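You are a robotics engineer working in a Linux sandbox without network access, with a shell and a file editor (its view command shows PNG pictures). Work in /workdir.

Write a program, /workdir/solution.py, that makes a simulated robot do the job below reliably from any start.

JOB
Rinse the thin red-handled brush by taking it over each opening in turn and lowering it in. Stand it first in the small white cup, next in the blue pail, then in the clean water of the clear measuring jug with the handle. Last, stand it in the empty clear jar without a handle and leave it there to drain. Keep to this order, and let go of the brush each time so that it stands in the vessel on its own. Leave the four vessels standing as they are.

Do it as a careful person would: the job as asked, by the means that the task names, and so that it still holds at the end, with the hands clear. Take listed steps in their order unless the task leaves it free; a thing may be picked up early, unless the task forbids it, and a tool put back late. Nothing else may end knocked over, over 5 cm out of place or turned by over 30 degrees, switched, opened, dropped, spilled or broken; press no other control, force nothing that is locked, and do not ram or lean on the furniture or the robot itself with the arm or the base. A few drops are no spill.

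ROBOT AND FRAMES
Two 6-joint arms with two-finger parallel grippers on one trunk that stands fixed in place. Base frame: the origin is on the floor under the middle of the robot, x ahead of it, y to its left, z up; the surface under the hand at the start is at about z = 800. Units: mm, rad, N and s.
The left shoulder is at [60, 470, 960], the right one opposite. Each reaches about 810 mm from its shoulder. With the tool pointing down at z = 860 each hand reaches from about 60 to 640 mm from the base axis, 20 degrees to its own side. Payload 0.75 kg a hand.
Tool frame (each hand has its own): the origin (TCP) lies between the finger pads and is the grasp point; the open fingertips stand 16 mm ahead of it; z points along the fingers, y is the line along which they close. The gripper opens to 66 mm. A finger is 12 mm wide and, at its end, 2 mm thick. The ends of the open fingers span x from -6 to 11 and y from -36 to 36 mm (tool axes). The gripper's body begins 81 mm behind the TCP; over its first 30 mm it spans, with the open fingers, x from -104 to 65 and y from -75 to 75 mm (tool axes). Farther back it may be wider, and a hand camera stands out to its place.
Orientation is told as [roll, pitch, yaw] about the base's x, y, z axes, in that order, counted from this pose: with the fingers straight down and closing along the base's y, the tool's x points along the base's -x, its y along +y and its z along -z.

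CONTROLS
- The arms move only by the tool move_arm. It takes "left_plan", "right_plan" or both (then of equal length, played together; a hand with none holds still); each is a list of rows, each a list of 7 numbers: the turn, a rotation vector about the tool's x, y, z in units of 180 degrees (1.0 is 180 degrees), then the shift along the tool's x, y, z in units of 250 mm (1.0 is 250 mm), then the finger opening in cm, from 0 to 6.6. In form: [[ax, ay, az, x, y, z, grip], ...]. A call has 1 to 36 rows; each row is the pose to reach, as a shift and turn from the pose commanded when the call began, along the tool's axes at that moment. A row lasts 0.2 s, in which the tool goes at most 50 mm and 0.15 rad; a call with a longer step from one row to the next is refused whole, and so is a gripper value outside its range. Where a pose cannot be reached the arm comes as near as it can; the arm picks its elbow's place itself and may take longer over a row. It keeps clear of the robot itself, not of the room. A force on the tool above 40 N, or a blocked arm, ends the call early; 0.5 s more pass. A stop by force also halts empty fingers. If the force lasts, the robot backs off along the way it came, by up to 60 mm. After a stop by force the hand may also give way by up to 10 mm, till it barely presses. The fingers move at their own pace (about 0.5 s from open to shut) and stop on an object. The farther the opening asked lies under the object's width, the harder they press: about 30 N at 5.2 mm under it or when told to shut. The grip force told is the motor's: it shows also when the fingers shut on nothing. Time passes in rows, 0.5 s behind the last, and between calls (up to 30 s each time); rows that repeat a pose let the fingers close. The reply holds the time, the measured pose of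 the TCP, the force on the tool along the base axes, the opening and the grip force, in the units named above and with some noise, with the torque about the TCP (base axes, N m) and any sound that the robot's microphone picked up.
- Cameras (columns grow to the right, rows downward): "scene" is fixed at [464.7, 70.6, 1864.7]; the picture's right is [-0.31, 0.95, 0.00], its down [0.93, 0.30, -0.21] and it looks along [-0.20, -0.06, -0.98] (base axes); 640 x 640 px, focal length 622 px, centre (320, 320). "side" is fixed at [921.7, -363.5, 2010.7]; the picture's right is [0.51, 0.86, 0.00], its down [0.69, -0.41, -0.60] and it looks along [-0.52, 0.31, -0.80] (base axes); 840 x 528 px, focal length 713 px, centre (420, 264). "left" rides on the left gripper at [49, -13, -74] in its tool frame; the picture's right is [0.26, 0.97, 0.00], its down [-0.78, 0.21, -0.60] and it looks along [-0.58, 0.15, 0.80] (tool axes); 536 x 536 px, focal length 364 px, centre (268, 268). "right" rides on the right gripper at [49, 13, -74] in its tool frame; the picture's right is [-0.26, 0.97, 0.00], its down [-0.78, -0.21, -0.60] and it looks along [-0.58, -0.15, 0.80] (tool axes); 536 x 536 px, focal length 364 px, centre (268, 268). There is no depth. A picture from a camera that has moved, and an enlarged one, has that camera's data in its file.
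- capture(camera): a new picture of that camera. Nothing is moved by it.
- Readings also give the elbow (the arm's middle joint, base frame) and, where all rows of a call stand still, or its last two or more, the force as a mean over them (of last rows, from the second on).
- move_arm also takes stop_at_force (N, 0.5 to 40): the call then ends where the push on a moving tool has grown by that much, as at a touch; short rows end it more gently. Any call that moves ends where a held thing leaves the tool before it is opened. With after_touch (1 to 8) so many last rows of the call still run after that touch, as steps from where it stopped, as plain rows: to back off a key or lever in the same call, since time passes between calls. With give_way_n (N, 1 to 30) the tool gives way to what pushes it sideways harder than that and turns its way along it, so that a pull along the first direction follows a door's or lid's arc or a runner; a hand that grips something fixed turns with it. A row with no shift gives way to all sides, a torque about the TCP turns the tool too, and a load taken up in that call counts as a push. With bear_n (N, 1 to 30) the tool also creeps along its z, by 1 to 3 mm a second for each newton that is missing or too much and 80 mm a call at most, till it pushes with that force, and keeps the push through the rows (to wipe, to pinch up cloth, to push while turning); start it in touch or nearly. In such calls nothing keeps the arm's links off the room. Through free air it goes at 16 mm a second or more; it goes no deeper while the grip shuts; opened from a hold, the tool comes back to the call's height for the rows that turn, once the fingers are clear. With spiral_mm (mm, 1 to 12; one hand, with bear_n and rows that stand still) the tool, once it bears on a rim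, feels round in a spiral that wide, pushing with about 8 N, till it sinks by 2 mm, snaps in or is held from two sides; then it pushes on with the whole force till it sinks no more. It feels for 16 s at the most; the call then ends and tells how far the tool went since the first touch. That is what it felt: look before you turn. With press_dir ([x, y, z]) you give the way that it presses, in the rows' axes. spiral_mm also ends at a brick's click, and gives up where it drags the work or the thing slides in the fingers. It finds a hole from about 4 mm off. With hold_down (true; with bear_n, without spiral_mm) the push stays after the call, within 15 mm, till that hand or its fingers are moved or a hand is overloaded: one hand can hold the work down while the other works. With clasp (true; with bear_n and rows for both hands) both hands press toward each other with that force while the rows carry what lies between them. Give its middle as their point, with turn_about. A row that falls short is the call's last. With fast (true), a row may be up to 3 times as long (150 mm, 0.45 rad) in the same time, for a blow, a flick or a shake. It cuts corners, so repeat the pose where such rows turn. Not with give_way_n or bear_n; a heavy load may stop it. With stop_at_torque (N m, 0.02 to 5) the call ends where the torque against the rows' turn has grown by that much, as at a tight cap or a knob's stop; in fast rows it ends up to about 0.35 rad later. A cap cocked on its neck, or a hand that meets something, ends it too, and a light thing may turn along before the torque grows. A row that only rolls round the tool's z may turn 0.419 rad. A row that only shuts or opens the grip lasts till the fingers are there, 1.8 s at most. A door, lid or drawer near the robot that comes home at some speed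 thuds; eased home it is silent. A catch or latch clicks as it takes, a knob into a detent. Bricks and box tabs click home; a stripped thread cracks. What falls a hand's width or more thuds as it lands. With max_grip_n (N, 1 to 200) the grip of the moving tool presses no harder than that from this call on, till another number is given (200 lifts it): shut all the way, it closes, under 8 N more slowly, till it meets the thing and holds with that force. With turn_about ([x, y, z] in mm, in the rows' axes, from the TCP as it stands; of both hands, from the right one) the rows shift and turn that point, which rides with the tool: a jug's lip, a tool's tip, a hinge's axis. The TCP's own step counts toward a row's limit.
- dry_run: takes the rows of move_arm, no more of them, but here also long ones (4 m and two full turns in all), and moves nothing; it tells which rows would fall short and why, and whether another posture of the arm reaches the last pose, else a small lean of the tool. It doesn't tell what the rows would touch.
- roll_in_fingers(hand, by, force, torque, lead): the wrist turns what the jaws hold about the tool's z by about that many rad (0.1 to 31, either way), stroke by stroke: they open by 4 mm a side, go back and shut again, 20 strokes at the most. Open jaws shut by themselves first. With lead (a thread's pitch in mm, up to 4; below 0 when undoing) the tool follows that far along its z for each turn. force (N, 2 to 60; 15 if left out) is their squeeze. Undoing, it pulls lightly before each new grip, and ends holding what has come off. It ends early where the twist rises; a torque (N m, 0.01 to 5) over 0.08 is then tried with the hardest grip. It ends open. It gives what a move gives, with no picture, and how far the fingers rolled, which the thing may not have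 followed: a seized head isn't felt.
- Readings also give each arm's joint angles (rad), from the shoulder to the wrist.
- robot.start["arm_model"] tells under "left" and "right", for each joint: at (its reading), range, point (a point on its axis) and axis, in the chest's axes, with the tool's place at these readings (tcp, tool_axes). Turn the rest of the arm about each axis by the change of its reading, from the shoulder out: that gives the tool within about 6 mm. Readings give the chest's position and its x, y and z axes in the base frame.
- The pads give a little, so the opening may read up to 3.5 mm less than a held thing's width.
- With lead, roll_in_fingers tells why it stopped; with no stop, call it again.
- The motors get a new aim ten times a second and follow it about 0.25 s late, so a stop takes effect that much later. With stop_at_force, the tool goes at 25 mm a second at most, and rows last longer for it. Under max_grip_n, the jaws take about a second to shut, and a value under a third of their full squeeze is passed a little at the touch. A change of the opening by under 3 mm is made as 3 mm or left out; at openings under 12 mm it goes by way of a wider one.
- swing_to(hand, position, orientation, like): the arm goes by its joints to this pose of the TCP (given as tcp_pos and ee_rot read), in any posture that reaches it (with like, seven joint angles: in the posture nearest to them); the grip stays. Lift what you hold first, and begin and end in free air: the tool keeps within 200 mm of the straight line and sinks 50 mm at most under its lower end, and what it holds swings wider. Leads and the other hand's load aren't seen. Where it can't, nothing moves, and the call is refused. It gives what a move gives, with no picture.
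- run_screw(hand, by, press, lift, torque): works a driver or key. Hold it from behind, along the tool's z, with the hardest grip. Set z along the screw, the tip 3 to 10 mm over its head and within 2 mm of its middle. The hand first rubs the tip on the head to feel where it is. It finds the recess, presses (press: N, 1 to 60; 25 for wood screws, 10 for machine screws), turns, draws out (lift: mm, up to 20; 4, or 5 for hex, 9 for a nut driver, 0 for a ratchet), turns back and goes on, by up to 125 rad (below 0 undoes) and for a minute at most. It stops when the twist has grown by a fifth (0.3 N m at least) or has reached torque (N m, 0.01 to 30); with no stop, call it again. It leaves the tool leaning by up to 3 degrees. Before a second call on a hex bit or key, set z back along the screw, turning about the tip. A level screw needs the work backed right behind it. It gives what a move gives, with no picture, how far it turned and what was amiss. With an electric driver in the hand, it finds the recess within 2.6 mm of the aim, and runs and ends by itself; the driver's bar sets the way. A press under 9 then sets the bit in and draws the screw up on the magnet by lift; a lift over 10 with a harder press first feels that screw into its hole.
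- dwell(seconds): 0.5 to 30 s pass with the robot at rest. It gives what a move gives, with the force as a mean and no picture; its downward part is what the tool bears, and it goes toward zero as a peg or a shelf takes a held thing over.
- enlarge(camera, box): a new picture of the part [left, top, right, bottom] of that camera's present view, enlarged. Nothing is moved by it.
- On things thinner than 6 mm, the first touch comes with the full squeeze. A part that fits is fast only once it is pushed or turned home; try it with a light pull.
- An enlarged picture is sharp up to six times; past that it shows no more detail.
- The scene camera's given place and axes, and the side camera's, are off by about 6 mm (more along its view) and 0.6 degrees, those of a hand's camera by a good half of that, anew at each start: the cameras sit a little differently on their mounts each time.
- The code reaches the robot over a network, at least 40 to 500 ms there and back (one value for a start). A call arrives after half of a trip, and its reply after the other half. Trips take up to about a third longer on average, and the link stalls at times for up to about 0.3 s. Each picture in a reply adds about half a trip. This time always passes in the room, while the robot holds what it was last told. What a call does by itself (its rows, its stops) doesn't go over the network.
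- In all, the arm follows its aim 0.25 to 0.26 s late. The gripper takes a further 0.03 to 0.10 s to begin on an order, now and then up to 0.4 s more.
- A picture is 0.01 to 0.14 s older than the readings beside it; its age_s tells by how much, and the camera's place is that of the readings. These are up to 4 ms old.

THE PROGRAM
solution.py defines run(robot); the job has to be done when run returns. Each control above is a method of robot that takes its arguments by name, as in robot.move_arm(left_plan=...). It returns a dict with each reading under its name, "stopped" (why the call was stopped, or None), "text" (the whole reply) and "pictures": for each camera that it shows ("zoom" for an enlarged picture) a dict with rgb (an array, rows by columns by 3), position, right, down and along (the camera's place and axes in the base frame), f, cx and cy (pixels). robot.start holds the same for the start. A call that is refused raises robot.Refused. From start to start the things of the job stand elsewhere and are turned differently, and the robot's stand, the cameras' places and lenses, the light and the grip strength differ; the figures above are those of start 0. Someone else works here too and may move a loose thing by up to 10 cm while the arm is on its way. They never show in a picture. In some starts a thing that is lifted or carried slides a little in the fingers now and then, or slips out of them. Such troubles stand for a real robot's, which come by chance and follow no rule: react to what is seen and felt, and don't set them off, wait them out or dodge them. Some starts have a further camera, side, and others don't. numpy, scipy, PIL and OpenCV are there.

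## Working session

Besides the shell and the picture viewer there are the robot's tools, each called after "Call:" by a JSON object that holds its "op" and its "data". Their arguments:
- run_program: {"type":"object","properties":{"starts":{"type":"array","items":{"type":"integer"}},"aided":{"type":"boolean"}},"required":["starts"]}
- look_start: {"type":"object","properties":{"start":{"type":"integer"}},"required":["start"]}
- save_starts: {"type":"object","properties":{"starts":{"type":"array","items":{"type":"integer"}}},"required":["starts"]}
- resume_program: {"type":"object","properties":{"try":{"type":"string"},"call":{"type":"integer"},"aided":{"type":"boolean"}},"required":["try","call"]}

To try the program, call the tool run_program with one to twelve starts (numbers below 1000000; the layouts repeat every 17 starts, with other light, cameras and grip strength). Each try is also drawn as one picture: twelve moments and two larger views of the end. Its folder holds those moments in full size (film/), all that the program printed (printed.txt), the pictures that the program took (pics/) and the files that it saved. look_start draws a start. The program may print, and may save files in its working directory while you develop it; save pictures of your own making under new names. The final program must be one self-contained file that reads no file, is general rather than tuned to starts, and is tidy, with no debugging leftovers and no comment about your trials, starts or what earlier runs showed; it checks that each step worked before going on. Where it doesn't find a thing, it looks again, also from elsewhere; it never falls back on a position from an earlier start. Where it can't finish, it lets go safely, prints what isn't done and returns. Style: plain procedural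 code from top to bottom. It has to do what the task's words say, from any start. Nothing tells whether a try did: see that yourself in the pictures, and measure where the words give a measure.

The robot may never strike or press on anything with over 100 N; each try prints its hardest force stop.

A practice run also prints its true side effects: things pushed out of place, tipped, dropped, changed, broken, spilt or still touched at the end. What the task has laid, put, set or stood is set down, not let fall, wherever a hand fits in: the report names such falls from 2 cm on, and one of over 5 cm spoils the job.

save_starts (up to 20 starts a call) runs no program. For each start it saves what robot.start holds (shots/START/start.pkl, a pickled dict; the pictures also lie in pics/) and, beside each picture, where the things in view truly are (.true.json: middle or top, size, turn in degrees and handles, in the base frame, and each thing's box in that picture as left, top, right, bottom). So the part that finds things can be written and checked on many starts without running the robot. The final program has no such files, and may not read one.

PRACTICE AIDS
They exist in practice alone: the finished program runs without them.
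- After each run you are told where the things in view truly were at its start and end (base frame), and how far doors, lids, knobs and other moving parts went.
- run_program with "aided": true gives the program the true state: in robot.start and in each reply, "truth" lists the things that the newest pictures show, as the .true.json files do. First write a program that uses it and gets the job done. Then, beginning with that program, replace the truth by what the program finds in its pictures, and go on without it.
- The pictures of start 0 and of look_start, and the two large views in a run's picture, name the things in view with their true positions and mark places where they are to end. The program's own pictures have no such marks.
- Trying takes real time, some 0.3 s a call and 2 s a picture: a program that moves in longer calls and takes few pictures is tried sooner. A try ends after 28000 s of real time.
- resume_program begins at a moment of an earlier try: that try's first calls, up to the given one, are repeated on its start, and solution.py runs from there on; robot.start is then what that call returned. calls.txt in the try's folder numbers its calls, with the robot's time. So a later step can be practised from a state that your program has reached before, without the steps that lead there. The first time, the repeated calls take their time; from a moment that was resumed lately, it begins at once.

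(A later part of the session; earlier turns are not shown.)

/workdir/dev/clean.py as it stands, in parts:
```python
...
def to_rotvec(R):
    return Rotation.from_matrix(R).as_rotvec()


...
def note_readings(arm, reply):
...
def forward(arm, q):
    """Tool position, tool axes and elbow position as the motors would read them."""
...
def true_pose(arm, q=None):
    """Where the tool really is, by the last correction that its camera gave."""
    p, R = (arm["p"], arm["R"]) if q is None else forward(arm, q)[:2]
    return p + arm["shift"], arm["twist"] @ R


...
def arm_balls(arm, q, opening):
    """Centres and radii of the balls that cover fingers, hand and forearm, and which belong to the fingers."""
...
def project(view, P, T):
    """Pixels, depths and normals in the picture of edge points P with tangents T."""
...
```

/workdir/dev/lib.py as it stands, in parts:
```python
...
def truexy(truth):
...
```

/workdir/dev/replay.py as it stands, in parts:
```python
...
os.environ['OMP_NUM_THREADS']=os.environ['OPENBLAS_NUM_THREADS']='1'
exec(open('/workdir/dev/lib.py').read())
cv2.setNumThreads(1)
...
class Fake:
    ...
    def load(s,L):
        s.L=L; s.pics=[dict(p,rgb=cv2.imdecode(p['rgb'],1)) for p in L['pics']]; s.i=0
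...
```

View /workdir/dev/a.png

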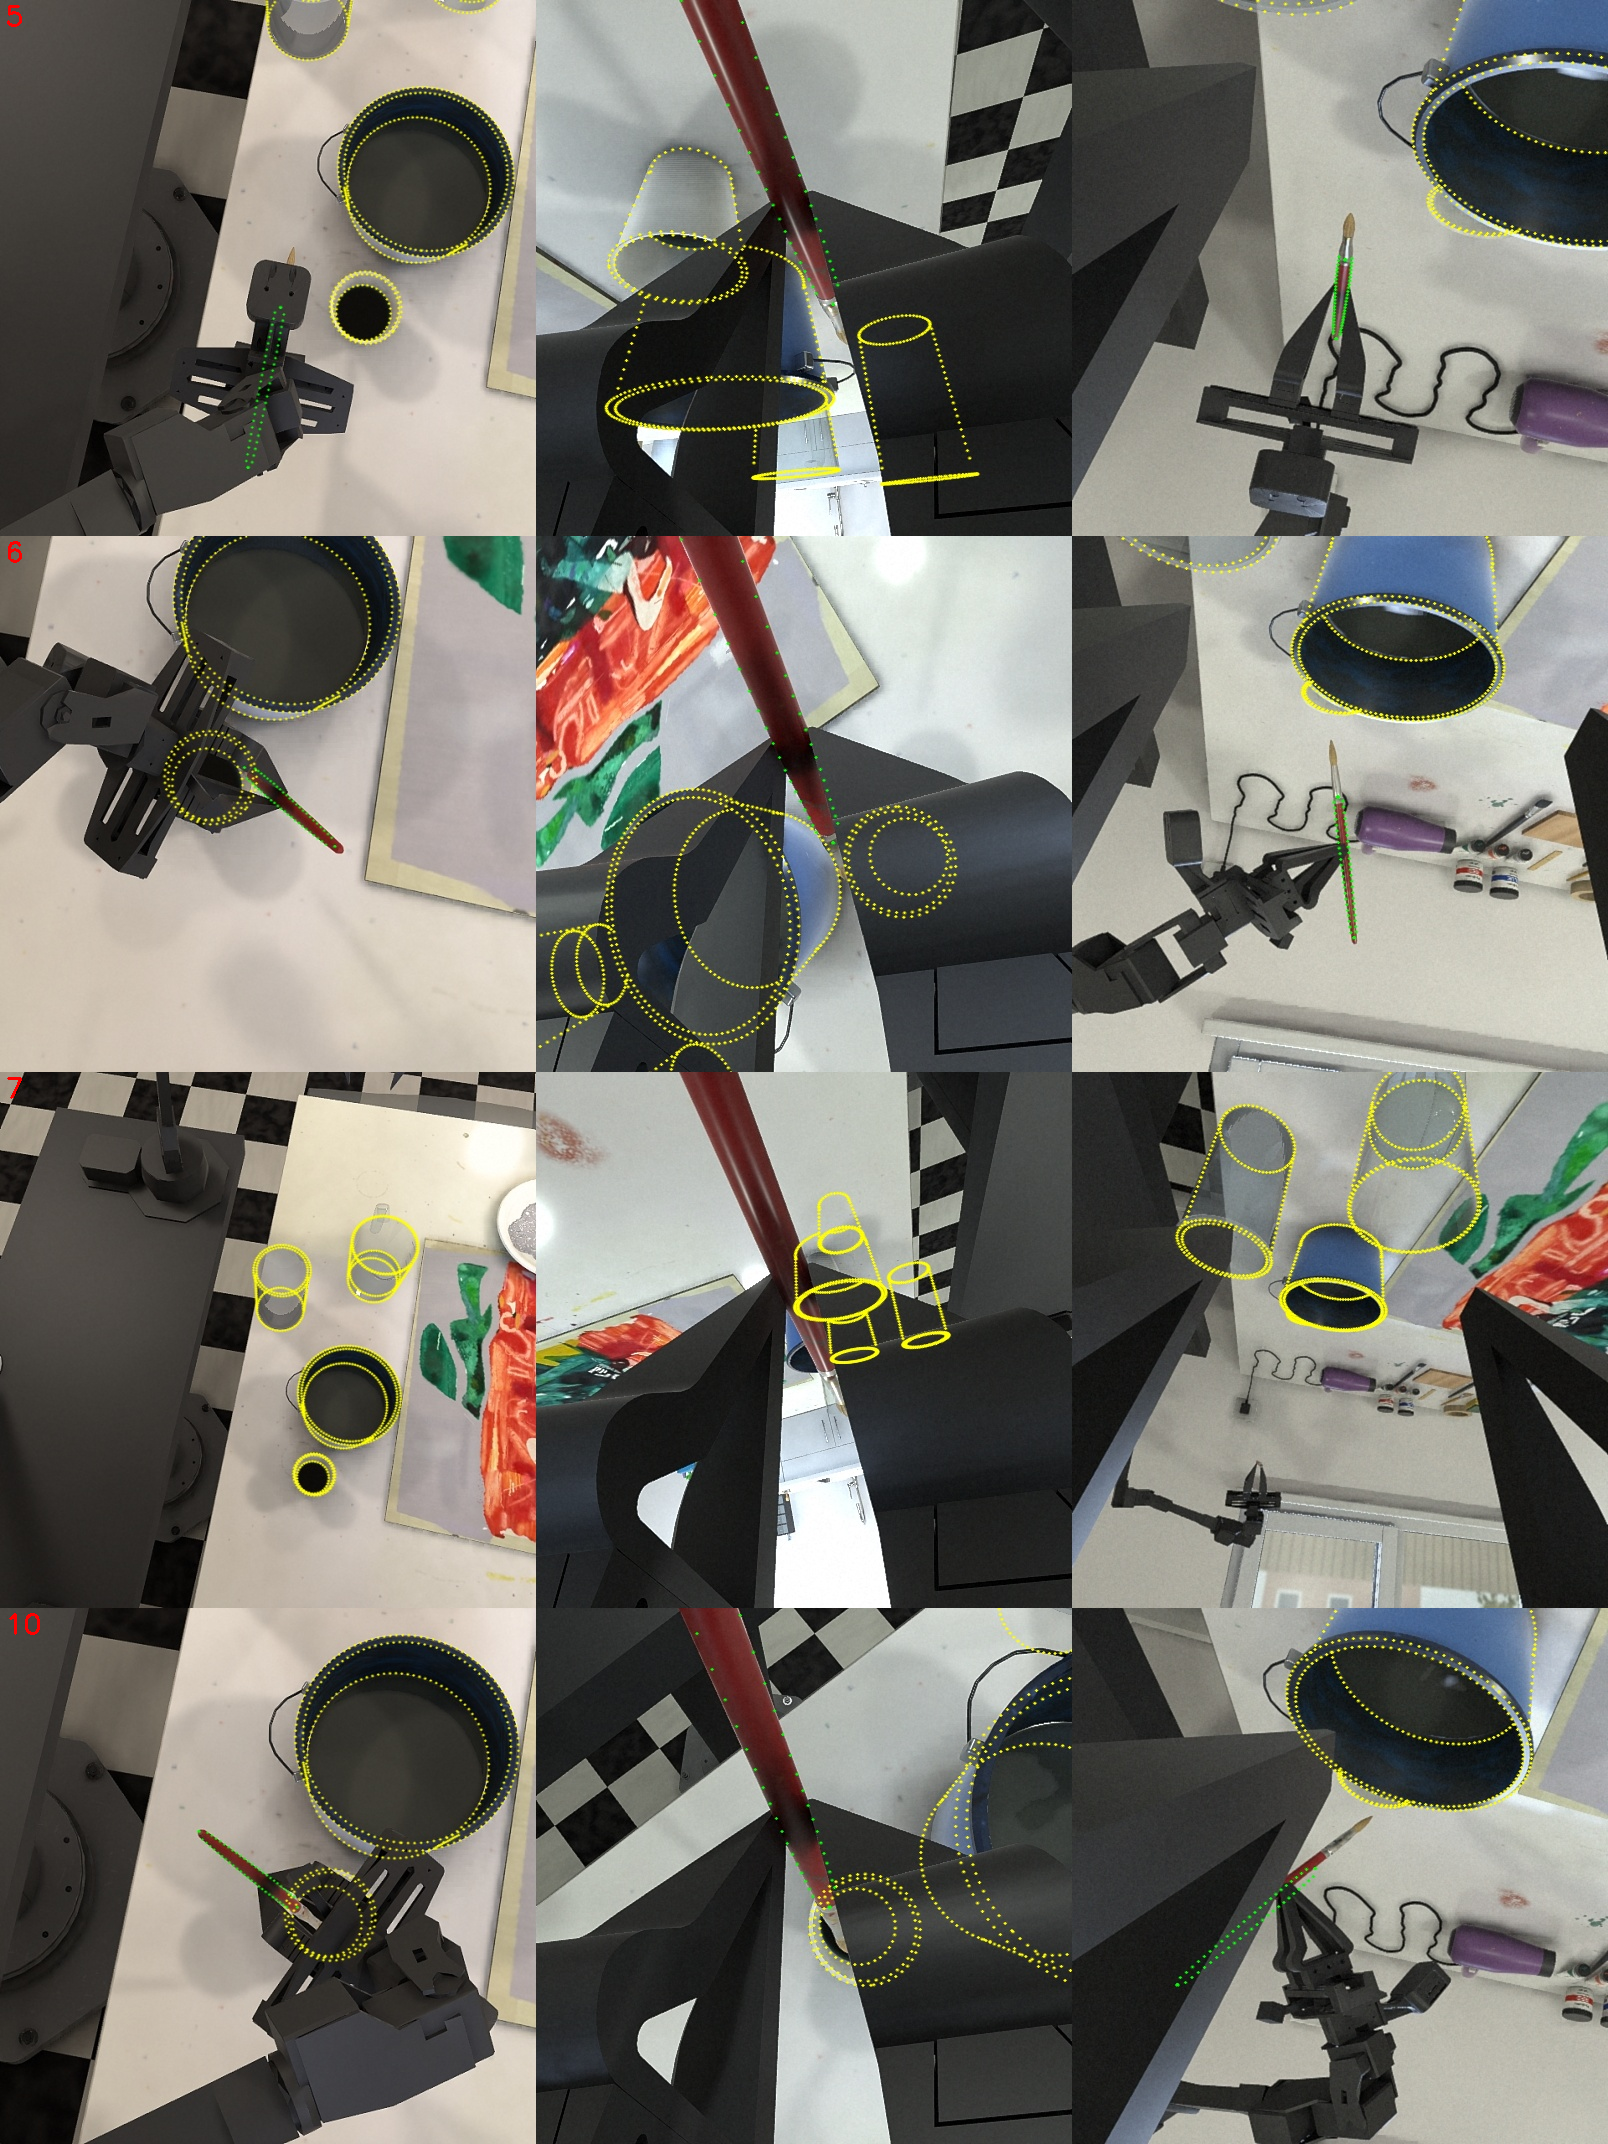

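```bash
cd /workdir; ls runs; cat > dev/h1.py <<'E'
exec(open('/workdir/dev/lib.py').read())
import os
D={}
for d in sorted(glob.glob('runs/00[89]_*')+glob.glob('runs/010_*')):
    if '1016' in d: continue
    for f in sorted(glob.glob(d+'/look*.pkl'))[1:]:
        w=pickle.load(open(f,'rb'))['world']
        for h,a in w['arms'].items():
            if a.get('seen_at') is None: continue
            D.setdefault((d,h),[]).append((a['seen_at'],np.r_[a['shift'],to_rotvec(a['twist'])],a['held'] is not None,{k:v for k,v in a.items()}))
pickle.dump(D,open('dev/handerr.pkl','wb'))
print(len(D),sum(map(len,D.values())))
E
timeout 500 python dev/h1.py
cat > dev/h2.py <<'E'
exec(open('/workdir/dev/lib.py').read())
D=pickle.load(open('dev/handerr.pkl','rb'))
def emap(arm,q):
    p,R,_=forward(arm,q+1e-3*np.vstack([np.zeros(6),np.eye(6)]))
    return np.c_[np.c_[p[1:]-p[0],to_rotvec(R[1:]@R[0].T)].T*1e3,np.eye(6)]
def test(pj,pb,pr,ns,nr):
    E={k:[] for k in('last','mean','joint','joint+last')}
    for k,L in D.items():
        arm=L[0][3]; H=np.diag(1/np.r_[pj,[pb]*3,[pr]*3]**2); g=np.zeros(12); hist=[]; W=np.repeat([1/ns**2,1/nr**2],3)
        for i,(q,y,held,a) in enumerate(L):
            J=emap(arm,q); ch=np.abs(q-L[i-1][0]).max() if i else 9
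            if i and ch>0.6:
                th=np.linalg.solve(H,g)
                E['last'].append(y-L[i-1][1]); E['mean'].append(y-np.mean(hist,0)); E['joint'].append(y-J@th)
                E['joint+last'].append(y-J@th-0.3*(L[i-1][1]-emap(arm,L[i-1][0])@th))
            w=min(1,ch/0.8)
            if ch>.02: H+=w*J.T*W@J; g+=w*J.T*W@y; hist.append(y)
    for k,e in E.items():
        e=np.array(e)*[1,1,1,57,57,57]; print(k,len(e),np.sqrt((e**2).mean(0)),np.percentile(np.linalg.norm(e[:,:3],axis=1),[50,90,99,100]),np.percentile(np.linalg.norm(e[:,3:],axis=1),[50,90,99,100]))
test([.02]*3+[.03]*3,7,.01,2,.012)
test([.01]*3+[.03]*3,7,.001,2,.012)
test([.02]*3+[.03]*3,7,.001,2,.012)
Y=np.array([y for L in D.values() for q,y,_,_ in L]); print(Y.mean(0)*[1,1,1,57,57,57],Y.std(0)*[1,1,1,57,57,57])
E
timeout 500 python dev/h2.py
```

```text
002_start0
003_start0
003_start3
003_start8
004_start0
005_start0
006_start0
006_start3
007_start100
007_start101
007_start102
007_start103
007_start104
007_start105
007_start106
007_start107
007_start108
007_start109
007_start110
007_start111
008_start0
009_start1
009_start2
009_start3
009_start4
009_start5
009_start6
009_start7
009_start8
010_start1012
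010_start1013
010_start1014
010_start1015
010_start1016
010_start1017
010_start1018
010_start1019
010_start1020
010_start1021
010_start1022
010_start1026
40 1336
last 216 [2.32 3.15 2.75 1.2  1.39 1.2 ] [ 3.77  7.48 10.49 11.25] [1.79 3.37 5.44 6.14]
mean 216 [2.3  3.04 2.7  1.09 1.17 1.15] [ 3.61  7.06  9.47 14.21] [1.49 2.9  5.43 6.13]
joint 216 [2.57 2.63 2.88 1.03 0.86 1.02] [ 3.42  6.72 11.75 17.97] [0.89 2.47 5.8  6.23]
joint+last 216 [2.49 2.46 2.7  1.02 0.85 0.98] [ 3.23  6.66 10.95 16.19] [0.85 2.44 5.76 6.18]
last 216 [2.32 3.15 2.75 1.2  1.39 1.2 ] [ 3.77  7.48 10.49 11.25] [1.79 3.37 5.44 6.14]
mean 216 [2.3  3.04 2.7  1.09 1.17 1.15] [ 3.61  7.06  9.47 14.21] [1.49 2.9  5.43 6.13]
joint 216 [2.83 2.66 3.01 1.07 0.95 1.01] [ 3.51  6.85 11.91 25.81] [0.99 2.52 5.88 6.25]
joint+last 216 [2.77 2.49 2.85 1.07 0.91 0.98] [ 3.37  7.07 11.75 23.71] [0.98 2.55 5.81 6.2 ]
last 216 [2.32 3.15 2.75 1.2  1.39 1.2 ] [ 3.77  7.48 10.49 11.25] [1.79 3.37 5.44 6.14]
mean 216 [2.3  3.04 2.7  1.09 1.17 1.15] [ 3.61  7.06  9.47 14.21] [1.49 2.9  5.43 6.13]
joint 216 [3.08 2.69 3.12 1.09 0.96 1.02] [ 3.58  7.09 12.18 27.75] [1.01 2.62 5.94 6.42]
joint+last 216 [3.02 2.53 2.96 1.09 0.92 0.99] [ 3.34  7.32 12.31 25.69] [1.01 2.6  5.94 6.36]
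[-0.77  2.93  1.45  0.02  0.2  -0.15] [4.61 6.43 4.46 2.09 1.58 2.25]
```

```bash
cd /workdir; cat > dev/m1.py <<'E'
exec(open('/workdir/dev/lib.py').read())
acc={}
for d in ['runs/010_start1016','runs/010_start1013']:
  for f in sorted(glob.glob(d+'/look*.pkl')):
    L=pickle.load(open(f,'rb'))
    for i,h in ((1,'right'),):
        p=L['pics'][i]; w=L['reply'][h+'_gripper_width']; im=cv2.imdecode(p['rgb'],1)
        if p['f']>400: continue
        k=(d,0 if w<13 else 1 if w<40 else 2)
        acc.setdefault(k,[]).append(im)
print({k:len(v) for k,v in acc.items()})
ims=[np.percentile(np.array(acc[k]),85,axis=0).astype(np.uint8) for k in sorted(acc)]
ims=[(255*(i/255.)**.6).astype(np.uint8) for i in ims]
while len(ims)<6: ims.append(ims[0]*0)
cv2.imwrite('dev/a.png',np.vstack([np.hstack(ims[:3]),np.hstack(ims[3:6])])[...,::-1])
E
timeout 500 python dev/m1.py
```

```text
{('runs/010_start1016', 2): 20, ('runs/010_start1016', 1): 8, ('runs/010_start1016', 0): 50, ('runs/010_start1013', 2): 6, ('runs/010_start1013', 1): 11, ('runs/010_start1013', 0): 20}
```

View /workdir/dev/a.png

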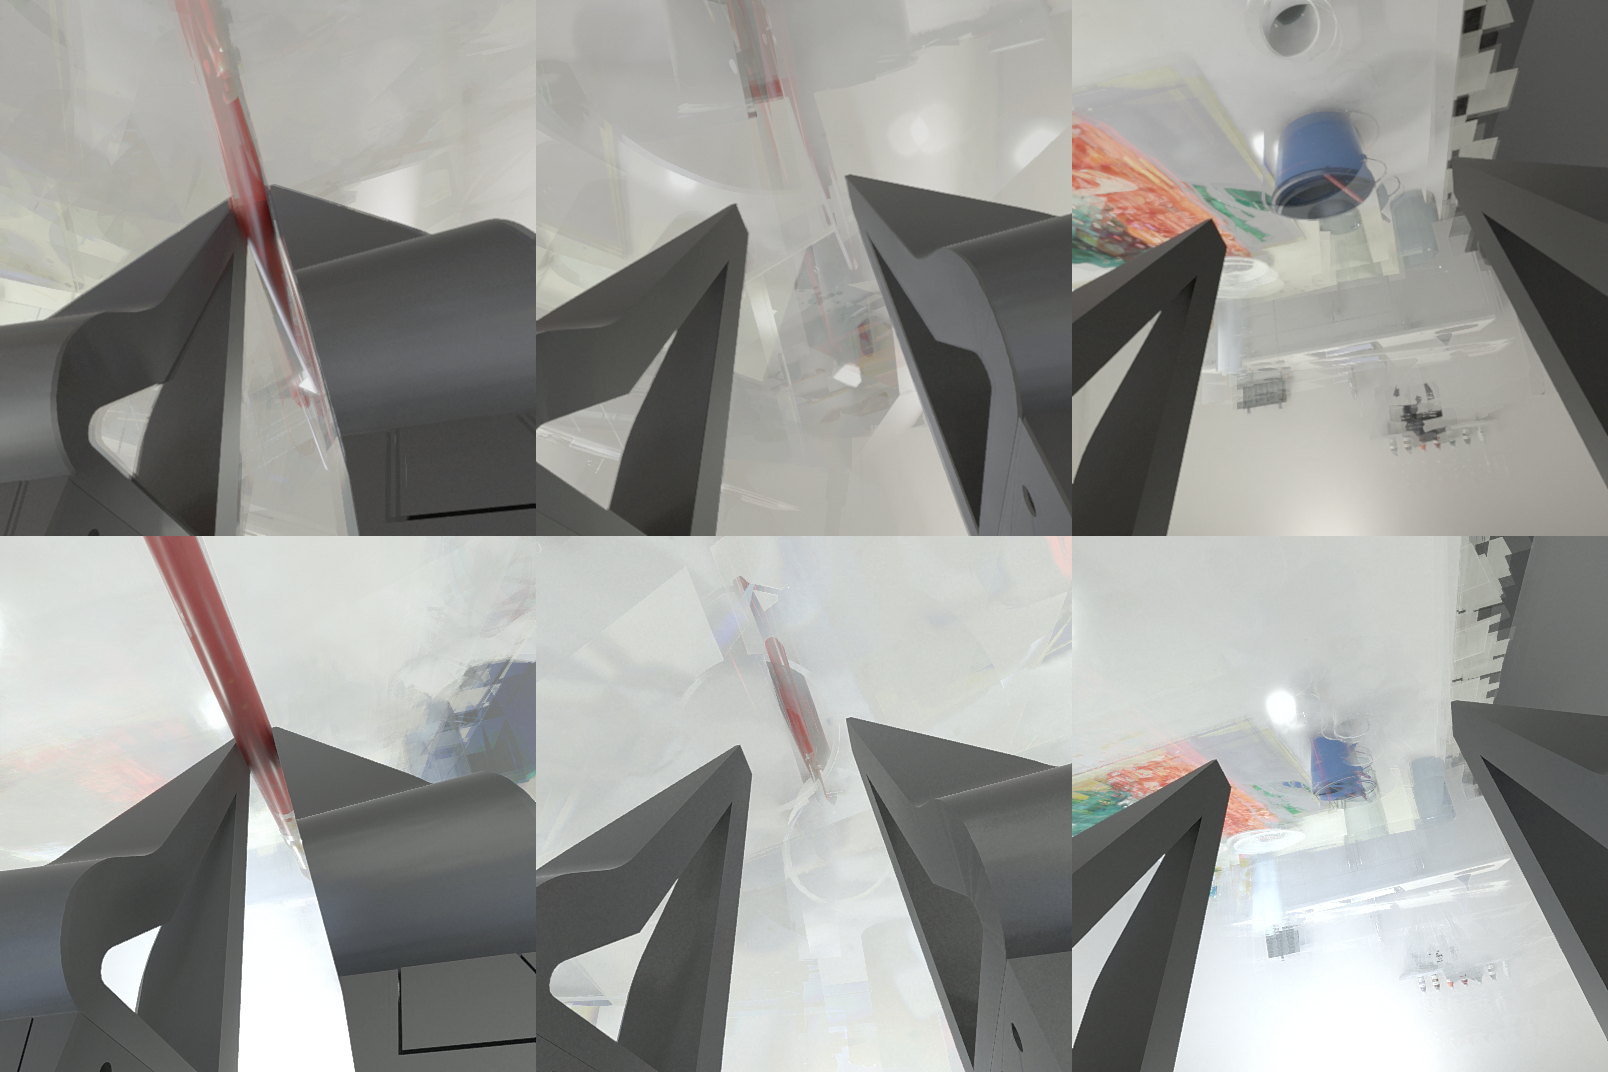

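```bash
cd /workdir; cat > dev/m2.py <<'E'
exec(open('/workdir/dev/lib.py').read())
FH=np.array([[8.3, 0.2, 17.6], [-2.1, 0.1, 17.6], [13.9, 16.5, -14], [-12.9, 3.0, -14],[8.3,3,17.6],[21,0,-62],[21,45,-58],[10,45,-42],[-20,0,-70],[-20,45,-70]])
def cover(arms,view,shape):
    mask=np.zeros(shape,np.uint8)
    for arm in arms:
        p,R=true_pose(arm)
        for side in (-1,1):
            P=p+((FH+[0,arm['width']/2,0])*[1,side,1])@R.T
            px,d,_=project(view,P,P)
            if (d>3).all(): cv2.fillConvexPoly(mask,cv2.convexHull(np.c_[px.real,px.imag].clip(-2e4,2e4).astype(np.int32)),1)
        if np.linalg.norm(p-view['C'])>120:
            P,radii,fingers=arm_balls(arm,arm['q'],arm['width'])
            px,d,_=project(view,P,P)
            for c,r,dd,f in zip(px,radii,d,fingers):
                if dd>2*r and not f: cv2.circle(mask,(int(c.real),int(c.imag)),int(r*view['f']/dd),1,-1)
    return mask
rows=[]
for d,n in [('runs/010_start1016',6),('runs/010_start1016',4),('runs/010_start1013',9),('runs/010_start1013',20)]:
    L=pickle.load(open(f'{d}/look{n:02d}.pkl','rb')); w=pickle.load(open(f'{d}/look{n+1:02d}.pkl','rb'))['world']
    for a in w['arms'].values(): note_readings(a,L['reply'])
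    cams=[w['scene']]+[(true_pose(a)[0]+true_pose(a)[1]@a['mount'][0],true_pose(a)[1]@a['mount'][1]) for a in w['arms'].values()]
    t=[]
    for p,(C,R) in zip(L['pics'],cams):
        im=cv2.imdecode(p['rgb'],1); v=dict(C=C,R=R,f=p['f'],centre=p['cx']+1j*p['cy'])
        m=cover(w['arms'].values(),v,im.shape[:2]); im=(255*(im/255.)**.6).astype(np.uint8); im[m>0,1]=np.minimum(255,im[m>0,1].astype(int)+70)
        t.append(cv2.resize(im,(480,480)))
    rows.append(np.hstack(t))
cv2.imwrite('dev/a.png',np.vstack(rows)[...,::-1])
E
timeout 500 python dev/m2.py
```

```text
(no output)
```

View /workdir/dev/a.png

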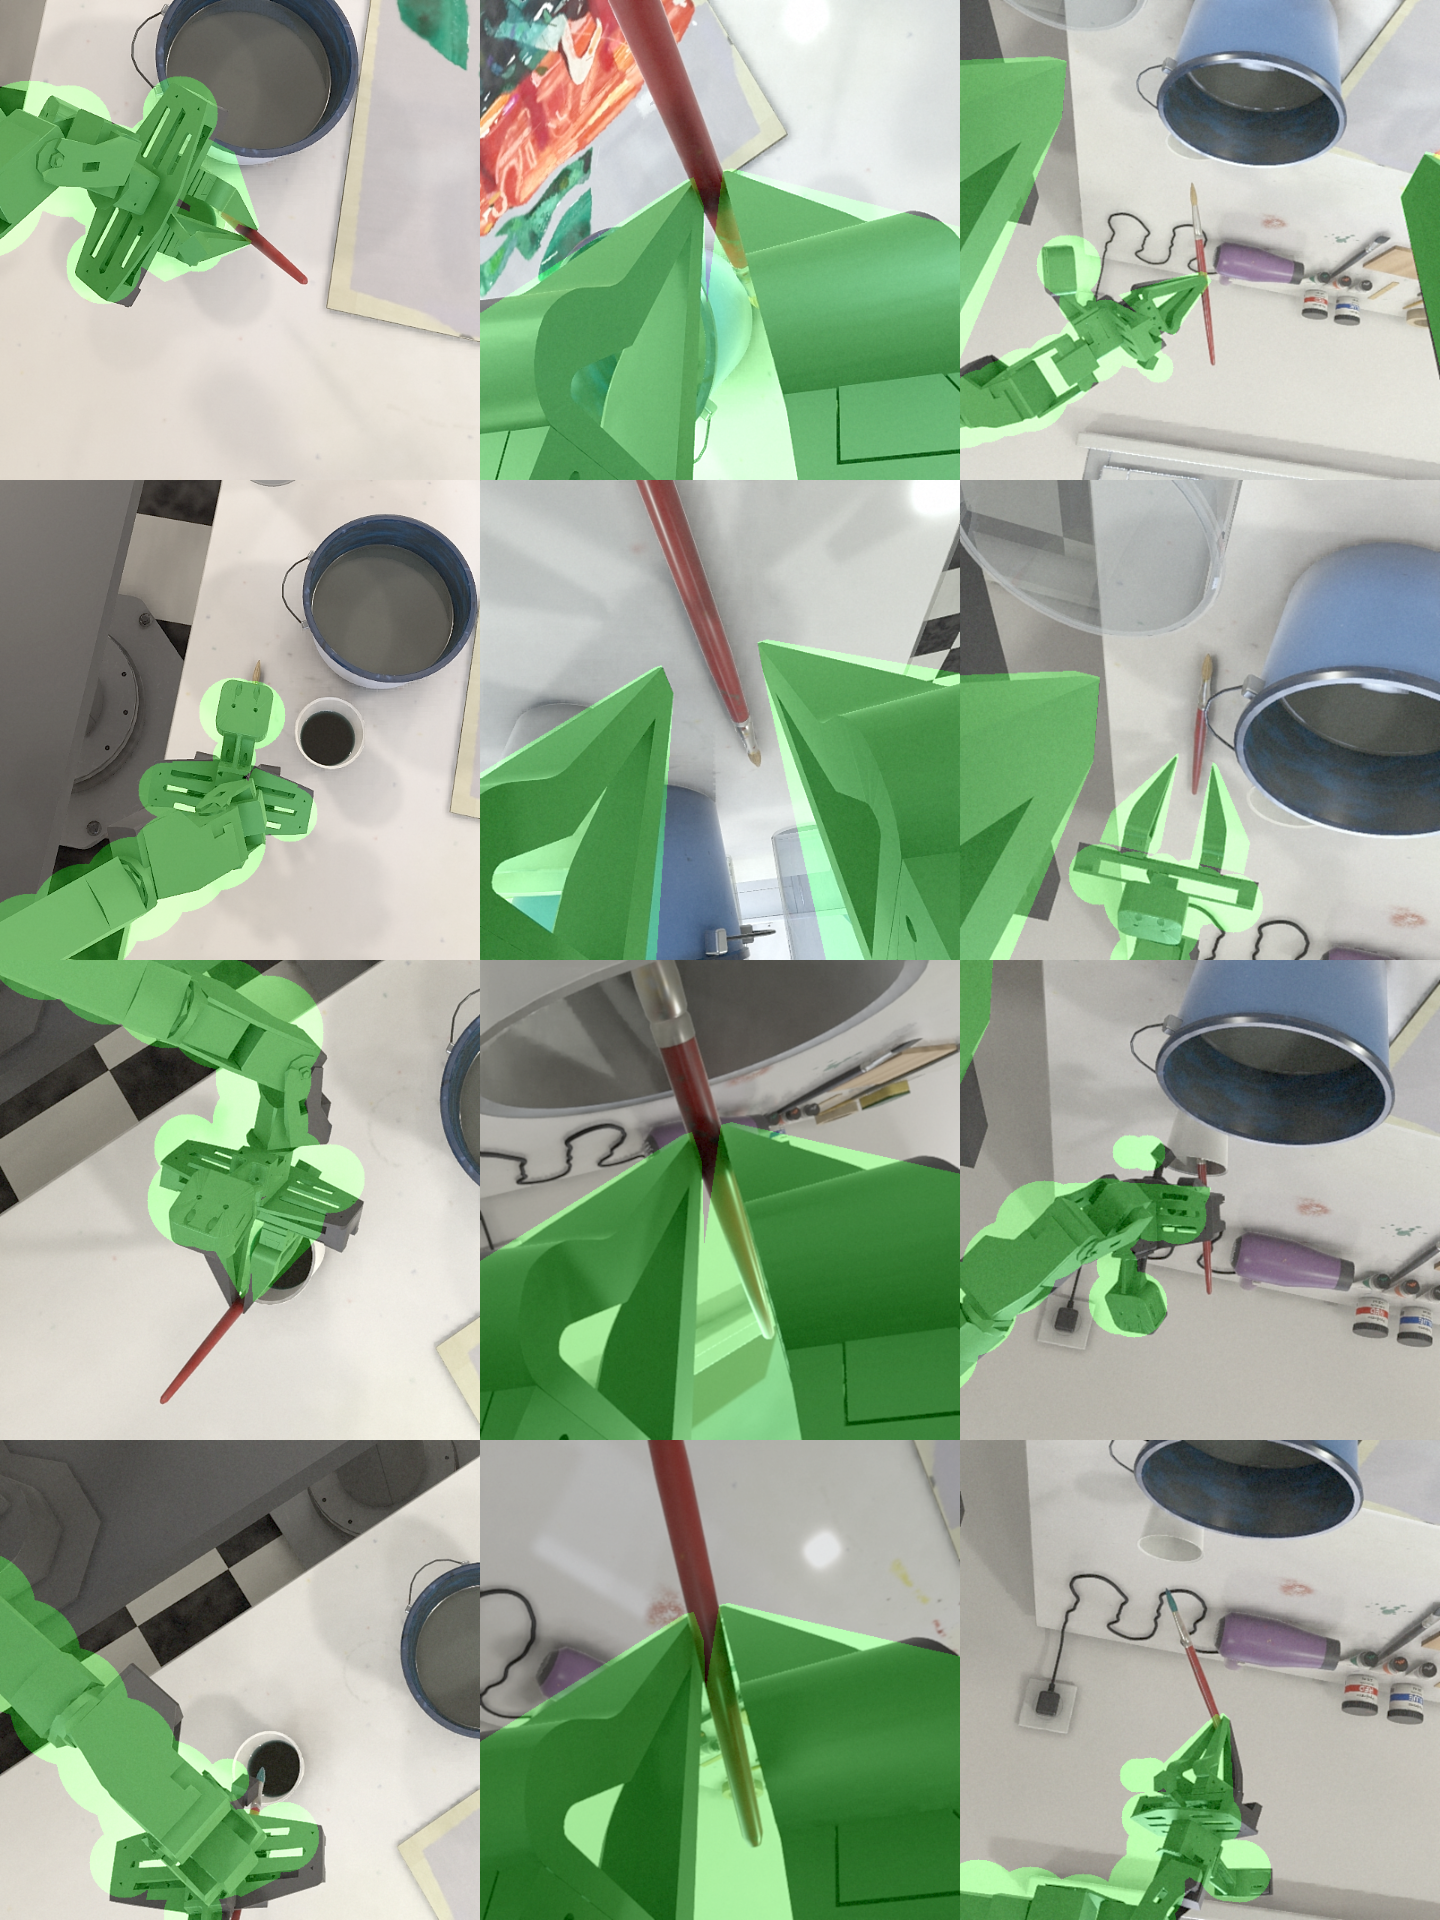

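```bash
cd /workdir; cat > dev/nudge.py <<'E'
exec(open('/workdir/dev/lib.py').read())
for d in sys.argv[1:]:
    last={}
    for f in sorted(glob.glob(d+'/look*.pkl'),key=lambda f:int(f.split('look')[1][:-4])):
        L=pickle.load(open(f,'rb')); t=truexy(list(L['truth'].values()))
        for k,v in t.items():
            if k in last and np.linalg.norm(v-last[k])>.8: print(d,f[-7:-4],k,v-last[k],[h for h,a in L['world']['arms'].items() if a['held'] is not None])
            last[k]=v
E
timeout 500 python dev/nudge.py runs/010_start10{12,13,15,17,18,19,20,21,22,26} runs/009_*; python dev/brief.py runs/010_start1013 runs/010_start1022 | cut -c1-220
```

```text
runs/010_start1012 k08 cup [0. 1.] ['right']
runs/010_start1012 k09 cup [-1.  0.] []
runs/010_start1012 k13 cup [-1.  0.] ['right']
runs/010_start1012 k17 pail [-3.   -3.97] []
runs/010_start1013 k08 cup [ 2. -3.] ['right']
runs/010_start1013 k09 cup [ 0. -3.] ['right']
runs/010_start1013 k10 cup [-1. -1.] ['right']
runs/010_start1013 k11 cup [-1.  0.] ['right']
runs/010_start1013 k14 cup [1. 0.] ['right']
runs/010_start1013 k20 cup [-3.  0.] ['right']
runs/010_start1013 k38 pail [ 1. -1.] ['left']
runs/010_start1015 k09 cup [0. 1.] ['right']
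runs/010_start1015 k14 cup [0. 1.] ['right']
runs/010_start1015 k19 pail [-1.  0.] []
runs/010_start1015 k23 pail [-2.  2.] ['left']
runs/010_start1017 k13 cup [-3. -2.] ['right']
runs/010_start1017 k25 jug [1.09 1.23] []
runs/010_start1017 k29 jug [-1.16 -1.39] ['left']
runs/010_start1018 k13 cup [-2.  0.] ['right']
runs/010_start1018 k17 pail [-3.   -0.03] []
runs/010_start1019 k09 cup [1. 0.] []
runs/010_start1019 k13 cup [-1.  0.] ['left']
runs/010_start1019 k21 pail [-2.  2.] ['left']
runs/010_start1020 k13 cup [-1. -1.] ['right']
runs/010_start1021 k13 cup [-1.  0.] ['right']
runs/010_start1022 k09 cup [ 3. -2.] []
runs/010_start1022 k19 cup [-1. -1.] ['right']
runs/010_start1022 k27 pail [1.03 2.  ] ['right']
runs/010_start1026 k21 pail [-1.  1.] ['left']
runs/010_start1026 k25 jug [-2.75  1.02] []
runs/009_start2 k12 cup [-1.  0.] ['right']
runs/009_start3 k12 cup [-1.  0.] ['right']
runs/009_start5 k08 cup [ 1. -1.] []
runs/009_start5 k12 cup [-1.  0.] ['right']
runs/009_start5 k26 jug [2. 2.] ['left']
runs/009_start6 k11 cup [1. 1.] ['right']
runs/009_start6 k12 cup [-1.  0.] []
runs/009_start6 k16 cup [-1.  1.] ['right']
runs/009_start7 k12 cup [2. 0.] ['left']
runs/009_start7 k35 jug [-3.18 -4.04] ['left']
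runs/009_start8 k12 cup [-2.  0.] ['right']
##### runs/010_start1013
 8 12.4 survey True t11.5
 8 12.4 plan_pick cup: right station 114 angle 80 roll 180 t2.1
 27 60.3 slide_to True err [0.6 -3.1 6.7] 0.3 deg F [-7. -10. 27.] 
 28 61.9 feel_down ends [-1. -3.3 16.2] 
 35 68.5 LOOK 5 True brush [-9, 44, 1] others [40] strain 3 held [-108.7 0.6 -2.6] 81 tipshift [2.3 -0.6 -1.8] w 8.9 | tip [349.2 -198.5 915.7] lean 91 in None ERR butt [13. -4.4 -3. ] tip [-8.9 -3.3 0.7] truetip [-113. 
 35 68.5 plan_stance cup: [300. 6. 195.] 
 40 75.6 LOOK 6 True brush [30, 34, 7] others [49] strain 3 held [-108.8 0.8 -1.1] 82 tipshift [0.3 0.1 -1. ] w 8.9 | tip [436.6 -343.4 910.5] lean 28 in None ERR butt [1.4 10.7 11.6] tip [-0. 7.7 10.5] truetip [-3.7 -7.
 46 83.9 LOOK 7 True brush [25, 35, 15] others [65] strain 2 held [-108.7 0.7 -1.1] 82 tipshift [0. 0.1 0.1] w 8.9 | tip [433.9 -332.8 827.3] lean 28 in None ERR butt [1.3 10.6 7.8] tip [-1.2 11.8 9. ] truetip [-5.2 -1.2
 47 88.5 slide_to True err [2.7 -1.1 9.2] 1.4 deg F [-3. -5. 14.] 
 51 89.5 LOOK 8 True brush [24, 28, 20] others [65] strain 3 MOVED cup [2. -7.4] held [-109.1 0.6 4.4] 85 tipshift [0.9 0.2 -5.8] w 8.9 | tip [433.3 -329.1 812.4] lean 30 in cup ERR butt [0.2 17.1 6.5] tip [-2.1 16.7 6.9
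 56 94.8 LOOK 9 True brush [26, 24, 19] others [41] strain 3 held [-111.2 0.4 15.4] 91 tipshift [-1.3 0.1 -11. ] w 8.9 | tip [432. -332.2 811.8] lean 33 in cup ERR butt [-1.5 18. 9.1] tip [-2.2 9.6 4.4] truetip [-8.5 9.2
 61 100.3 LOOK 10 False brush [29, 13, 9] others [27] strain 2 held [-121.9 0.2 29.8] 97 tipshift [-12.4 -0.2 -8.6] w 8.9 | tip [434.4 -338.8 819.1] lean 33 in None ERR butt [-0.3 13.2 17.7] tip [2.1 2. 10.1] truetip [-9
 62 105.7 plan_stance cup: [315. 6. 180.] 
 67 109.2 LOOK 11 False brush [32, 29, 21] others [57] strain 4 held [-108. -0.3 40.8] 103 tipshift [10.3 0.3 -9.4] w 8.9 | tip [434.9 -340.1 902.4] lean 34 in None ERR butt [-0.8 7.6 2.7] tip [-3.7 8.9 4.7] truetip [-2.
 67 109.2 plan_stance cup: [330. 6. 180.] 
 72 115.4 LOOK 12 True brush [21, 20, 35] others [76] strain 7 held [-108.6 -1. 43.7] 103 tipshift [-0.7 -0.1 2.3] w 8.9 | tip [442.1 -352.8 910.2] lean 28 in None ERR butt [-1.8 5.2 1.5] tip [-2.5 9.4 3. ] truetip [4. -
 78 123.7 LOOK 13 True brush [19, 20, 34] others [76] strain 3 held [-108.6 -1.3 44.3] 103 tipshift [-0.1 -0.2 0.3] w 8.9 | tip [429.2 -347.3 825.5] lean 27 in None ERR butt [-1.5 1.9 -3.8] tip [-4.5 9.8 -0.7] truetip [-
 83 129.2 LOOK 14 True brush [27, 10, 39] others [65] strain 6 held [-115. -1.5 45.2] 103 tipshift [-6.1 -1.9 2.1] w 8.9 | tip [430.7 -347.5 807. ] lean 27 in cup ERR butt [0.8 1. 0.3] tip [-2.2 6.9 2.9] truetip [-8.5 -4
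 95 144.4 transfer =========== cup True t47.9
 95 144.4 plan_pick pail: right station 55 angle 55 roll 180 t1.1
119 177.6 plan_stance pail: [150. 18. 150.] 
125 187.3 LOOK 21 False brush [6, 32, 32] others [42] strain 16 held [-34.4 0.8 -30.5] 47 tipshift [-9.1 -1.7 19.1] w 7.4 | tip [473. -102.4 942.5] lean 42 in None ERR butt [-0.9 -14.2 -7.9] tip [12. 7.1 -7.8] truetip [-
125 187.3 plan_stance pail: [150. 32. 150.] 
130 191.8 LOOK 22 True brush [5, 35, 31] others [68] strain 2 held [-34.6 1. -30.3] 47 tipshift [-0.2 -0.4 0.3] w 7.4 | tip [470.9 -108.3 946.7] lean 44 in None ERR butt [-2. -15.2 -7. ] tip [12.1 5.5 -7.8] truetip [-12.
136 201.5 LOOK 23 True brush [6, 29, 33] others [56] strain 4 held [-36.3 0.7 -29.2] 48 tipshift [0.1 0.3 -0.9] w 7.4 | tip [512.3 -135.6 823.8] lean 44 in None ERR butt [-1.1 -13.5 -8.8] tip [13.7 2.9 -7.2] truetip [26.
141 206.7 LOOK 24 True brush [6, 29, 26] others [55] strain 1 held [-36.6 0.5 -29.2] 48 tipshift [-0. -0.1 -0.2] w 7.4 | tip [524. -132.1 802.9] lean 44 in pail ERR butt [-1.8 -14. -9.1] tip [12.9 3.5 -7. ] truetip [39.4
148 216.0 LOOK 25 True brush [4, 22, 21] others [-45, 12, 46, -45] strain 7 | tip [535.8 -141.2 803. ] lean 54 in pail ERR butt [-2.5 -6.5 -6.4] tip [12. 4.5 0.1] truetip [52.1 -43. 3. ]
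148 216.0 transfer =========== pail True t24.0
148 216.0 plan_pick jug: None 
148 216.0 plan_pick pail: right station 55 angle 75 roll 165 
153 229.7 LOOK 26 True brush [5, 24, 11] others [-45, 8, 35, -45] strain 8 MOVED jar [-0.2 -2.9] | tip [538.5 -143.5 802.6] lean 54 in None ERR butt [0.2 -7.7 -7.7] tip [14.6 2.2 -0.3] truetip [52.1 -43. 3. ]
159 235.8 LOOK 27 True brush [6, 25, 12] others [-47, 20, 27, -47] strain 13 | tip [536.9 -148.5 803.3] lean 55 in None ERR butt [1.3 -8.4 -8.1] tip [13. -3.7 0.3] truetip [52.1 -43. 3. ]
166 245.5 LOOK 28 True brush [3, 23, 16] others [-52, 15, 32, -52] strain 9 | tip [533.8 -143.7 801.4] lean 54 in None ERR butt [-1.8 -8. -6.8] tip [10.1 1. -1.6] truetip [52.1 -43. 3. ]
174 258.2 plan_stance pail: [150. 6. 165.] 
197 288.7 transfer =========== jug False t27.5
203 298.4 survey True t2.5
203 298.4 plan_pick jug: left station 10 angle 55 roll 225 
230 339.1 plan_stance jug: [195. 6. 210.] 
253 370.8 transfer =========== jug True t21.8
253 370.8 plan_pick jar: left station 10 angle 15 roll 180 t1.0
280 407.3 plan_stance jar: [75. 18. 345.] 
304 442.6 transfer =========== jar True t19.3
311 452.9 survey True t2.3
##### runs/010_start1022
 8 13.3 survey True t11.6
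 8 13.3 plan_pick cup: right station 94 angle 80 roll 180 t2.7
 34 79.9 feel_down ends [0.2 -1.2 1.5] 
 41 86.8 plan_stance cup: [330. 6. 195.] 
 64 121.2 transfer =========== cup True t33.8
 64 121.2 plan_pick pail: right station 75 angle 55 roll 180 t2.5
 75 144.5 LOOK 11 False brush [28, 41, 16] others [49, 83] strain 4 UNSEEN cup | tip [379.8 -187.4 802.4] lean 35 in cup ERR butt [0. 1.4 -1.8] tip [-0.5 -0.2 -2. ] truetip [-18.7 11.4 4.4]
 75 144.5 transfer =========== pail False t14.2
 83 159.3 survey True t1.8
 83 159.3 plan_pick pail: right station 75 angle 55 roll 180 t1.7
 95 182.8 LOOK 14 False brush [20, 46, 19] others [50, 85] strain 6 UNSEEN cup MOVED jug [0.5 2.6] | tip [380.5 -187.7 802.6] lean 35 in cup ERR butt [1. 0.3 -1.6] tip [0.6 -1. -1.8] truetip [-18.7 11.4 4.4]
 95 182.8 transfer =========== pail False t10.8
103 197.4 survey True t2.0
103 197.4 plan_pick pail: right station 75 angle 55 roll 180 t2.4
129 244.0 LOOK 19 True brush [11, 34, 19] others [68] strain 2 held [-59.2 0.5 -35.2] 55 tipshift [-1. -0.3 1.1] w 8.5 | tip [399.1 -199.5 906.4] lean 37 in None ERR butt [1.4 0.3 -6.3] tip [-4.1 1.3 -2.5] truetip [5. -2
129 244.0 plan_stance pail: [270. 6. 195.] 
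152 278.6 transfer =========== pail True t26.5
152 278.6 plan_pick jug: right station 10 angle -35 roll 0 
177 323.1 plan_stance jug: [225. 6. 255.] 
201 361.2 transfer =========== jug True t22.4
201 361.2 plan_pick jar: left station 20 angle 55 roll 225 t1.5
223 401.5 set_fingers left True 4.0 F [-8. 11. 0.] 
229 409.9 plan_stance jar: [255. 32. 195.] 
234 417.0 LOOK 36 True brush [33, 35, 24] others [93] strain 4 held [-10.8 0.6 -5.7] 54 tipshift [0.1 -1.2 -0.2] w 4.0 | tip [270.7 108.8 1008.6] lean 14 in None ERR butt [-1.3 0.1 -6.3] tip [0.9 4.8 -5. ] truetip [-2. -
253 445.7 transfer =========== jar True t19.8
260 457.4 survey True t2.2
```

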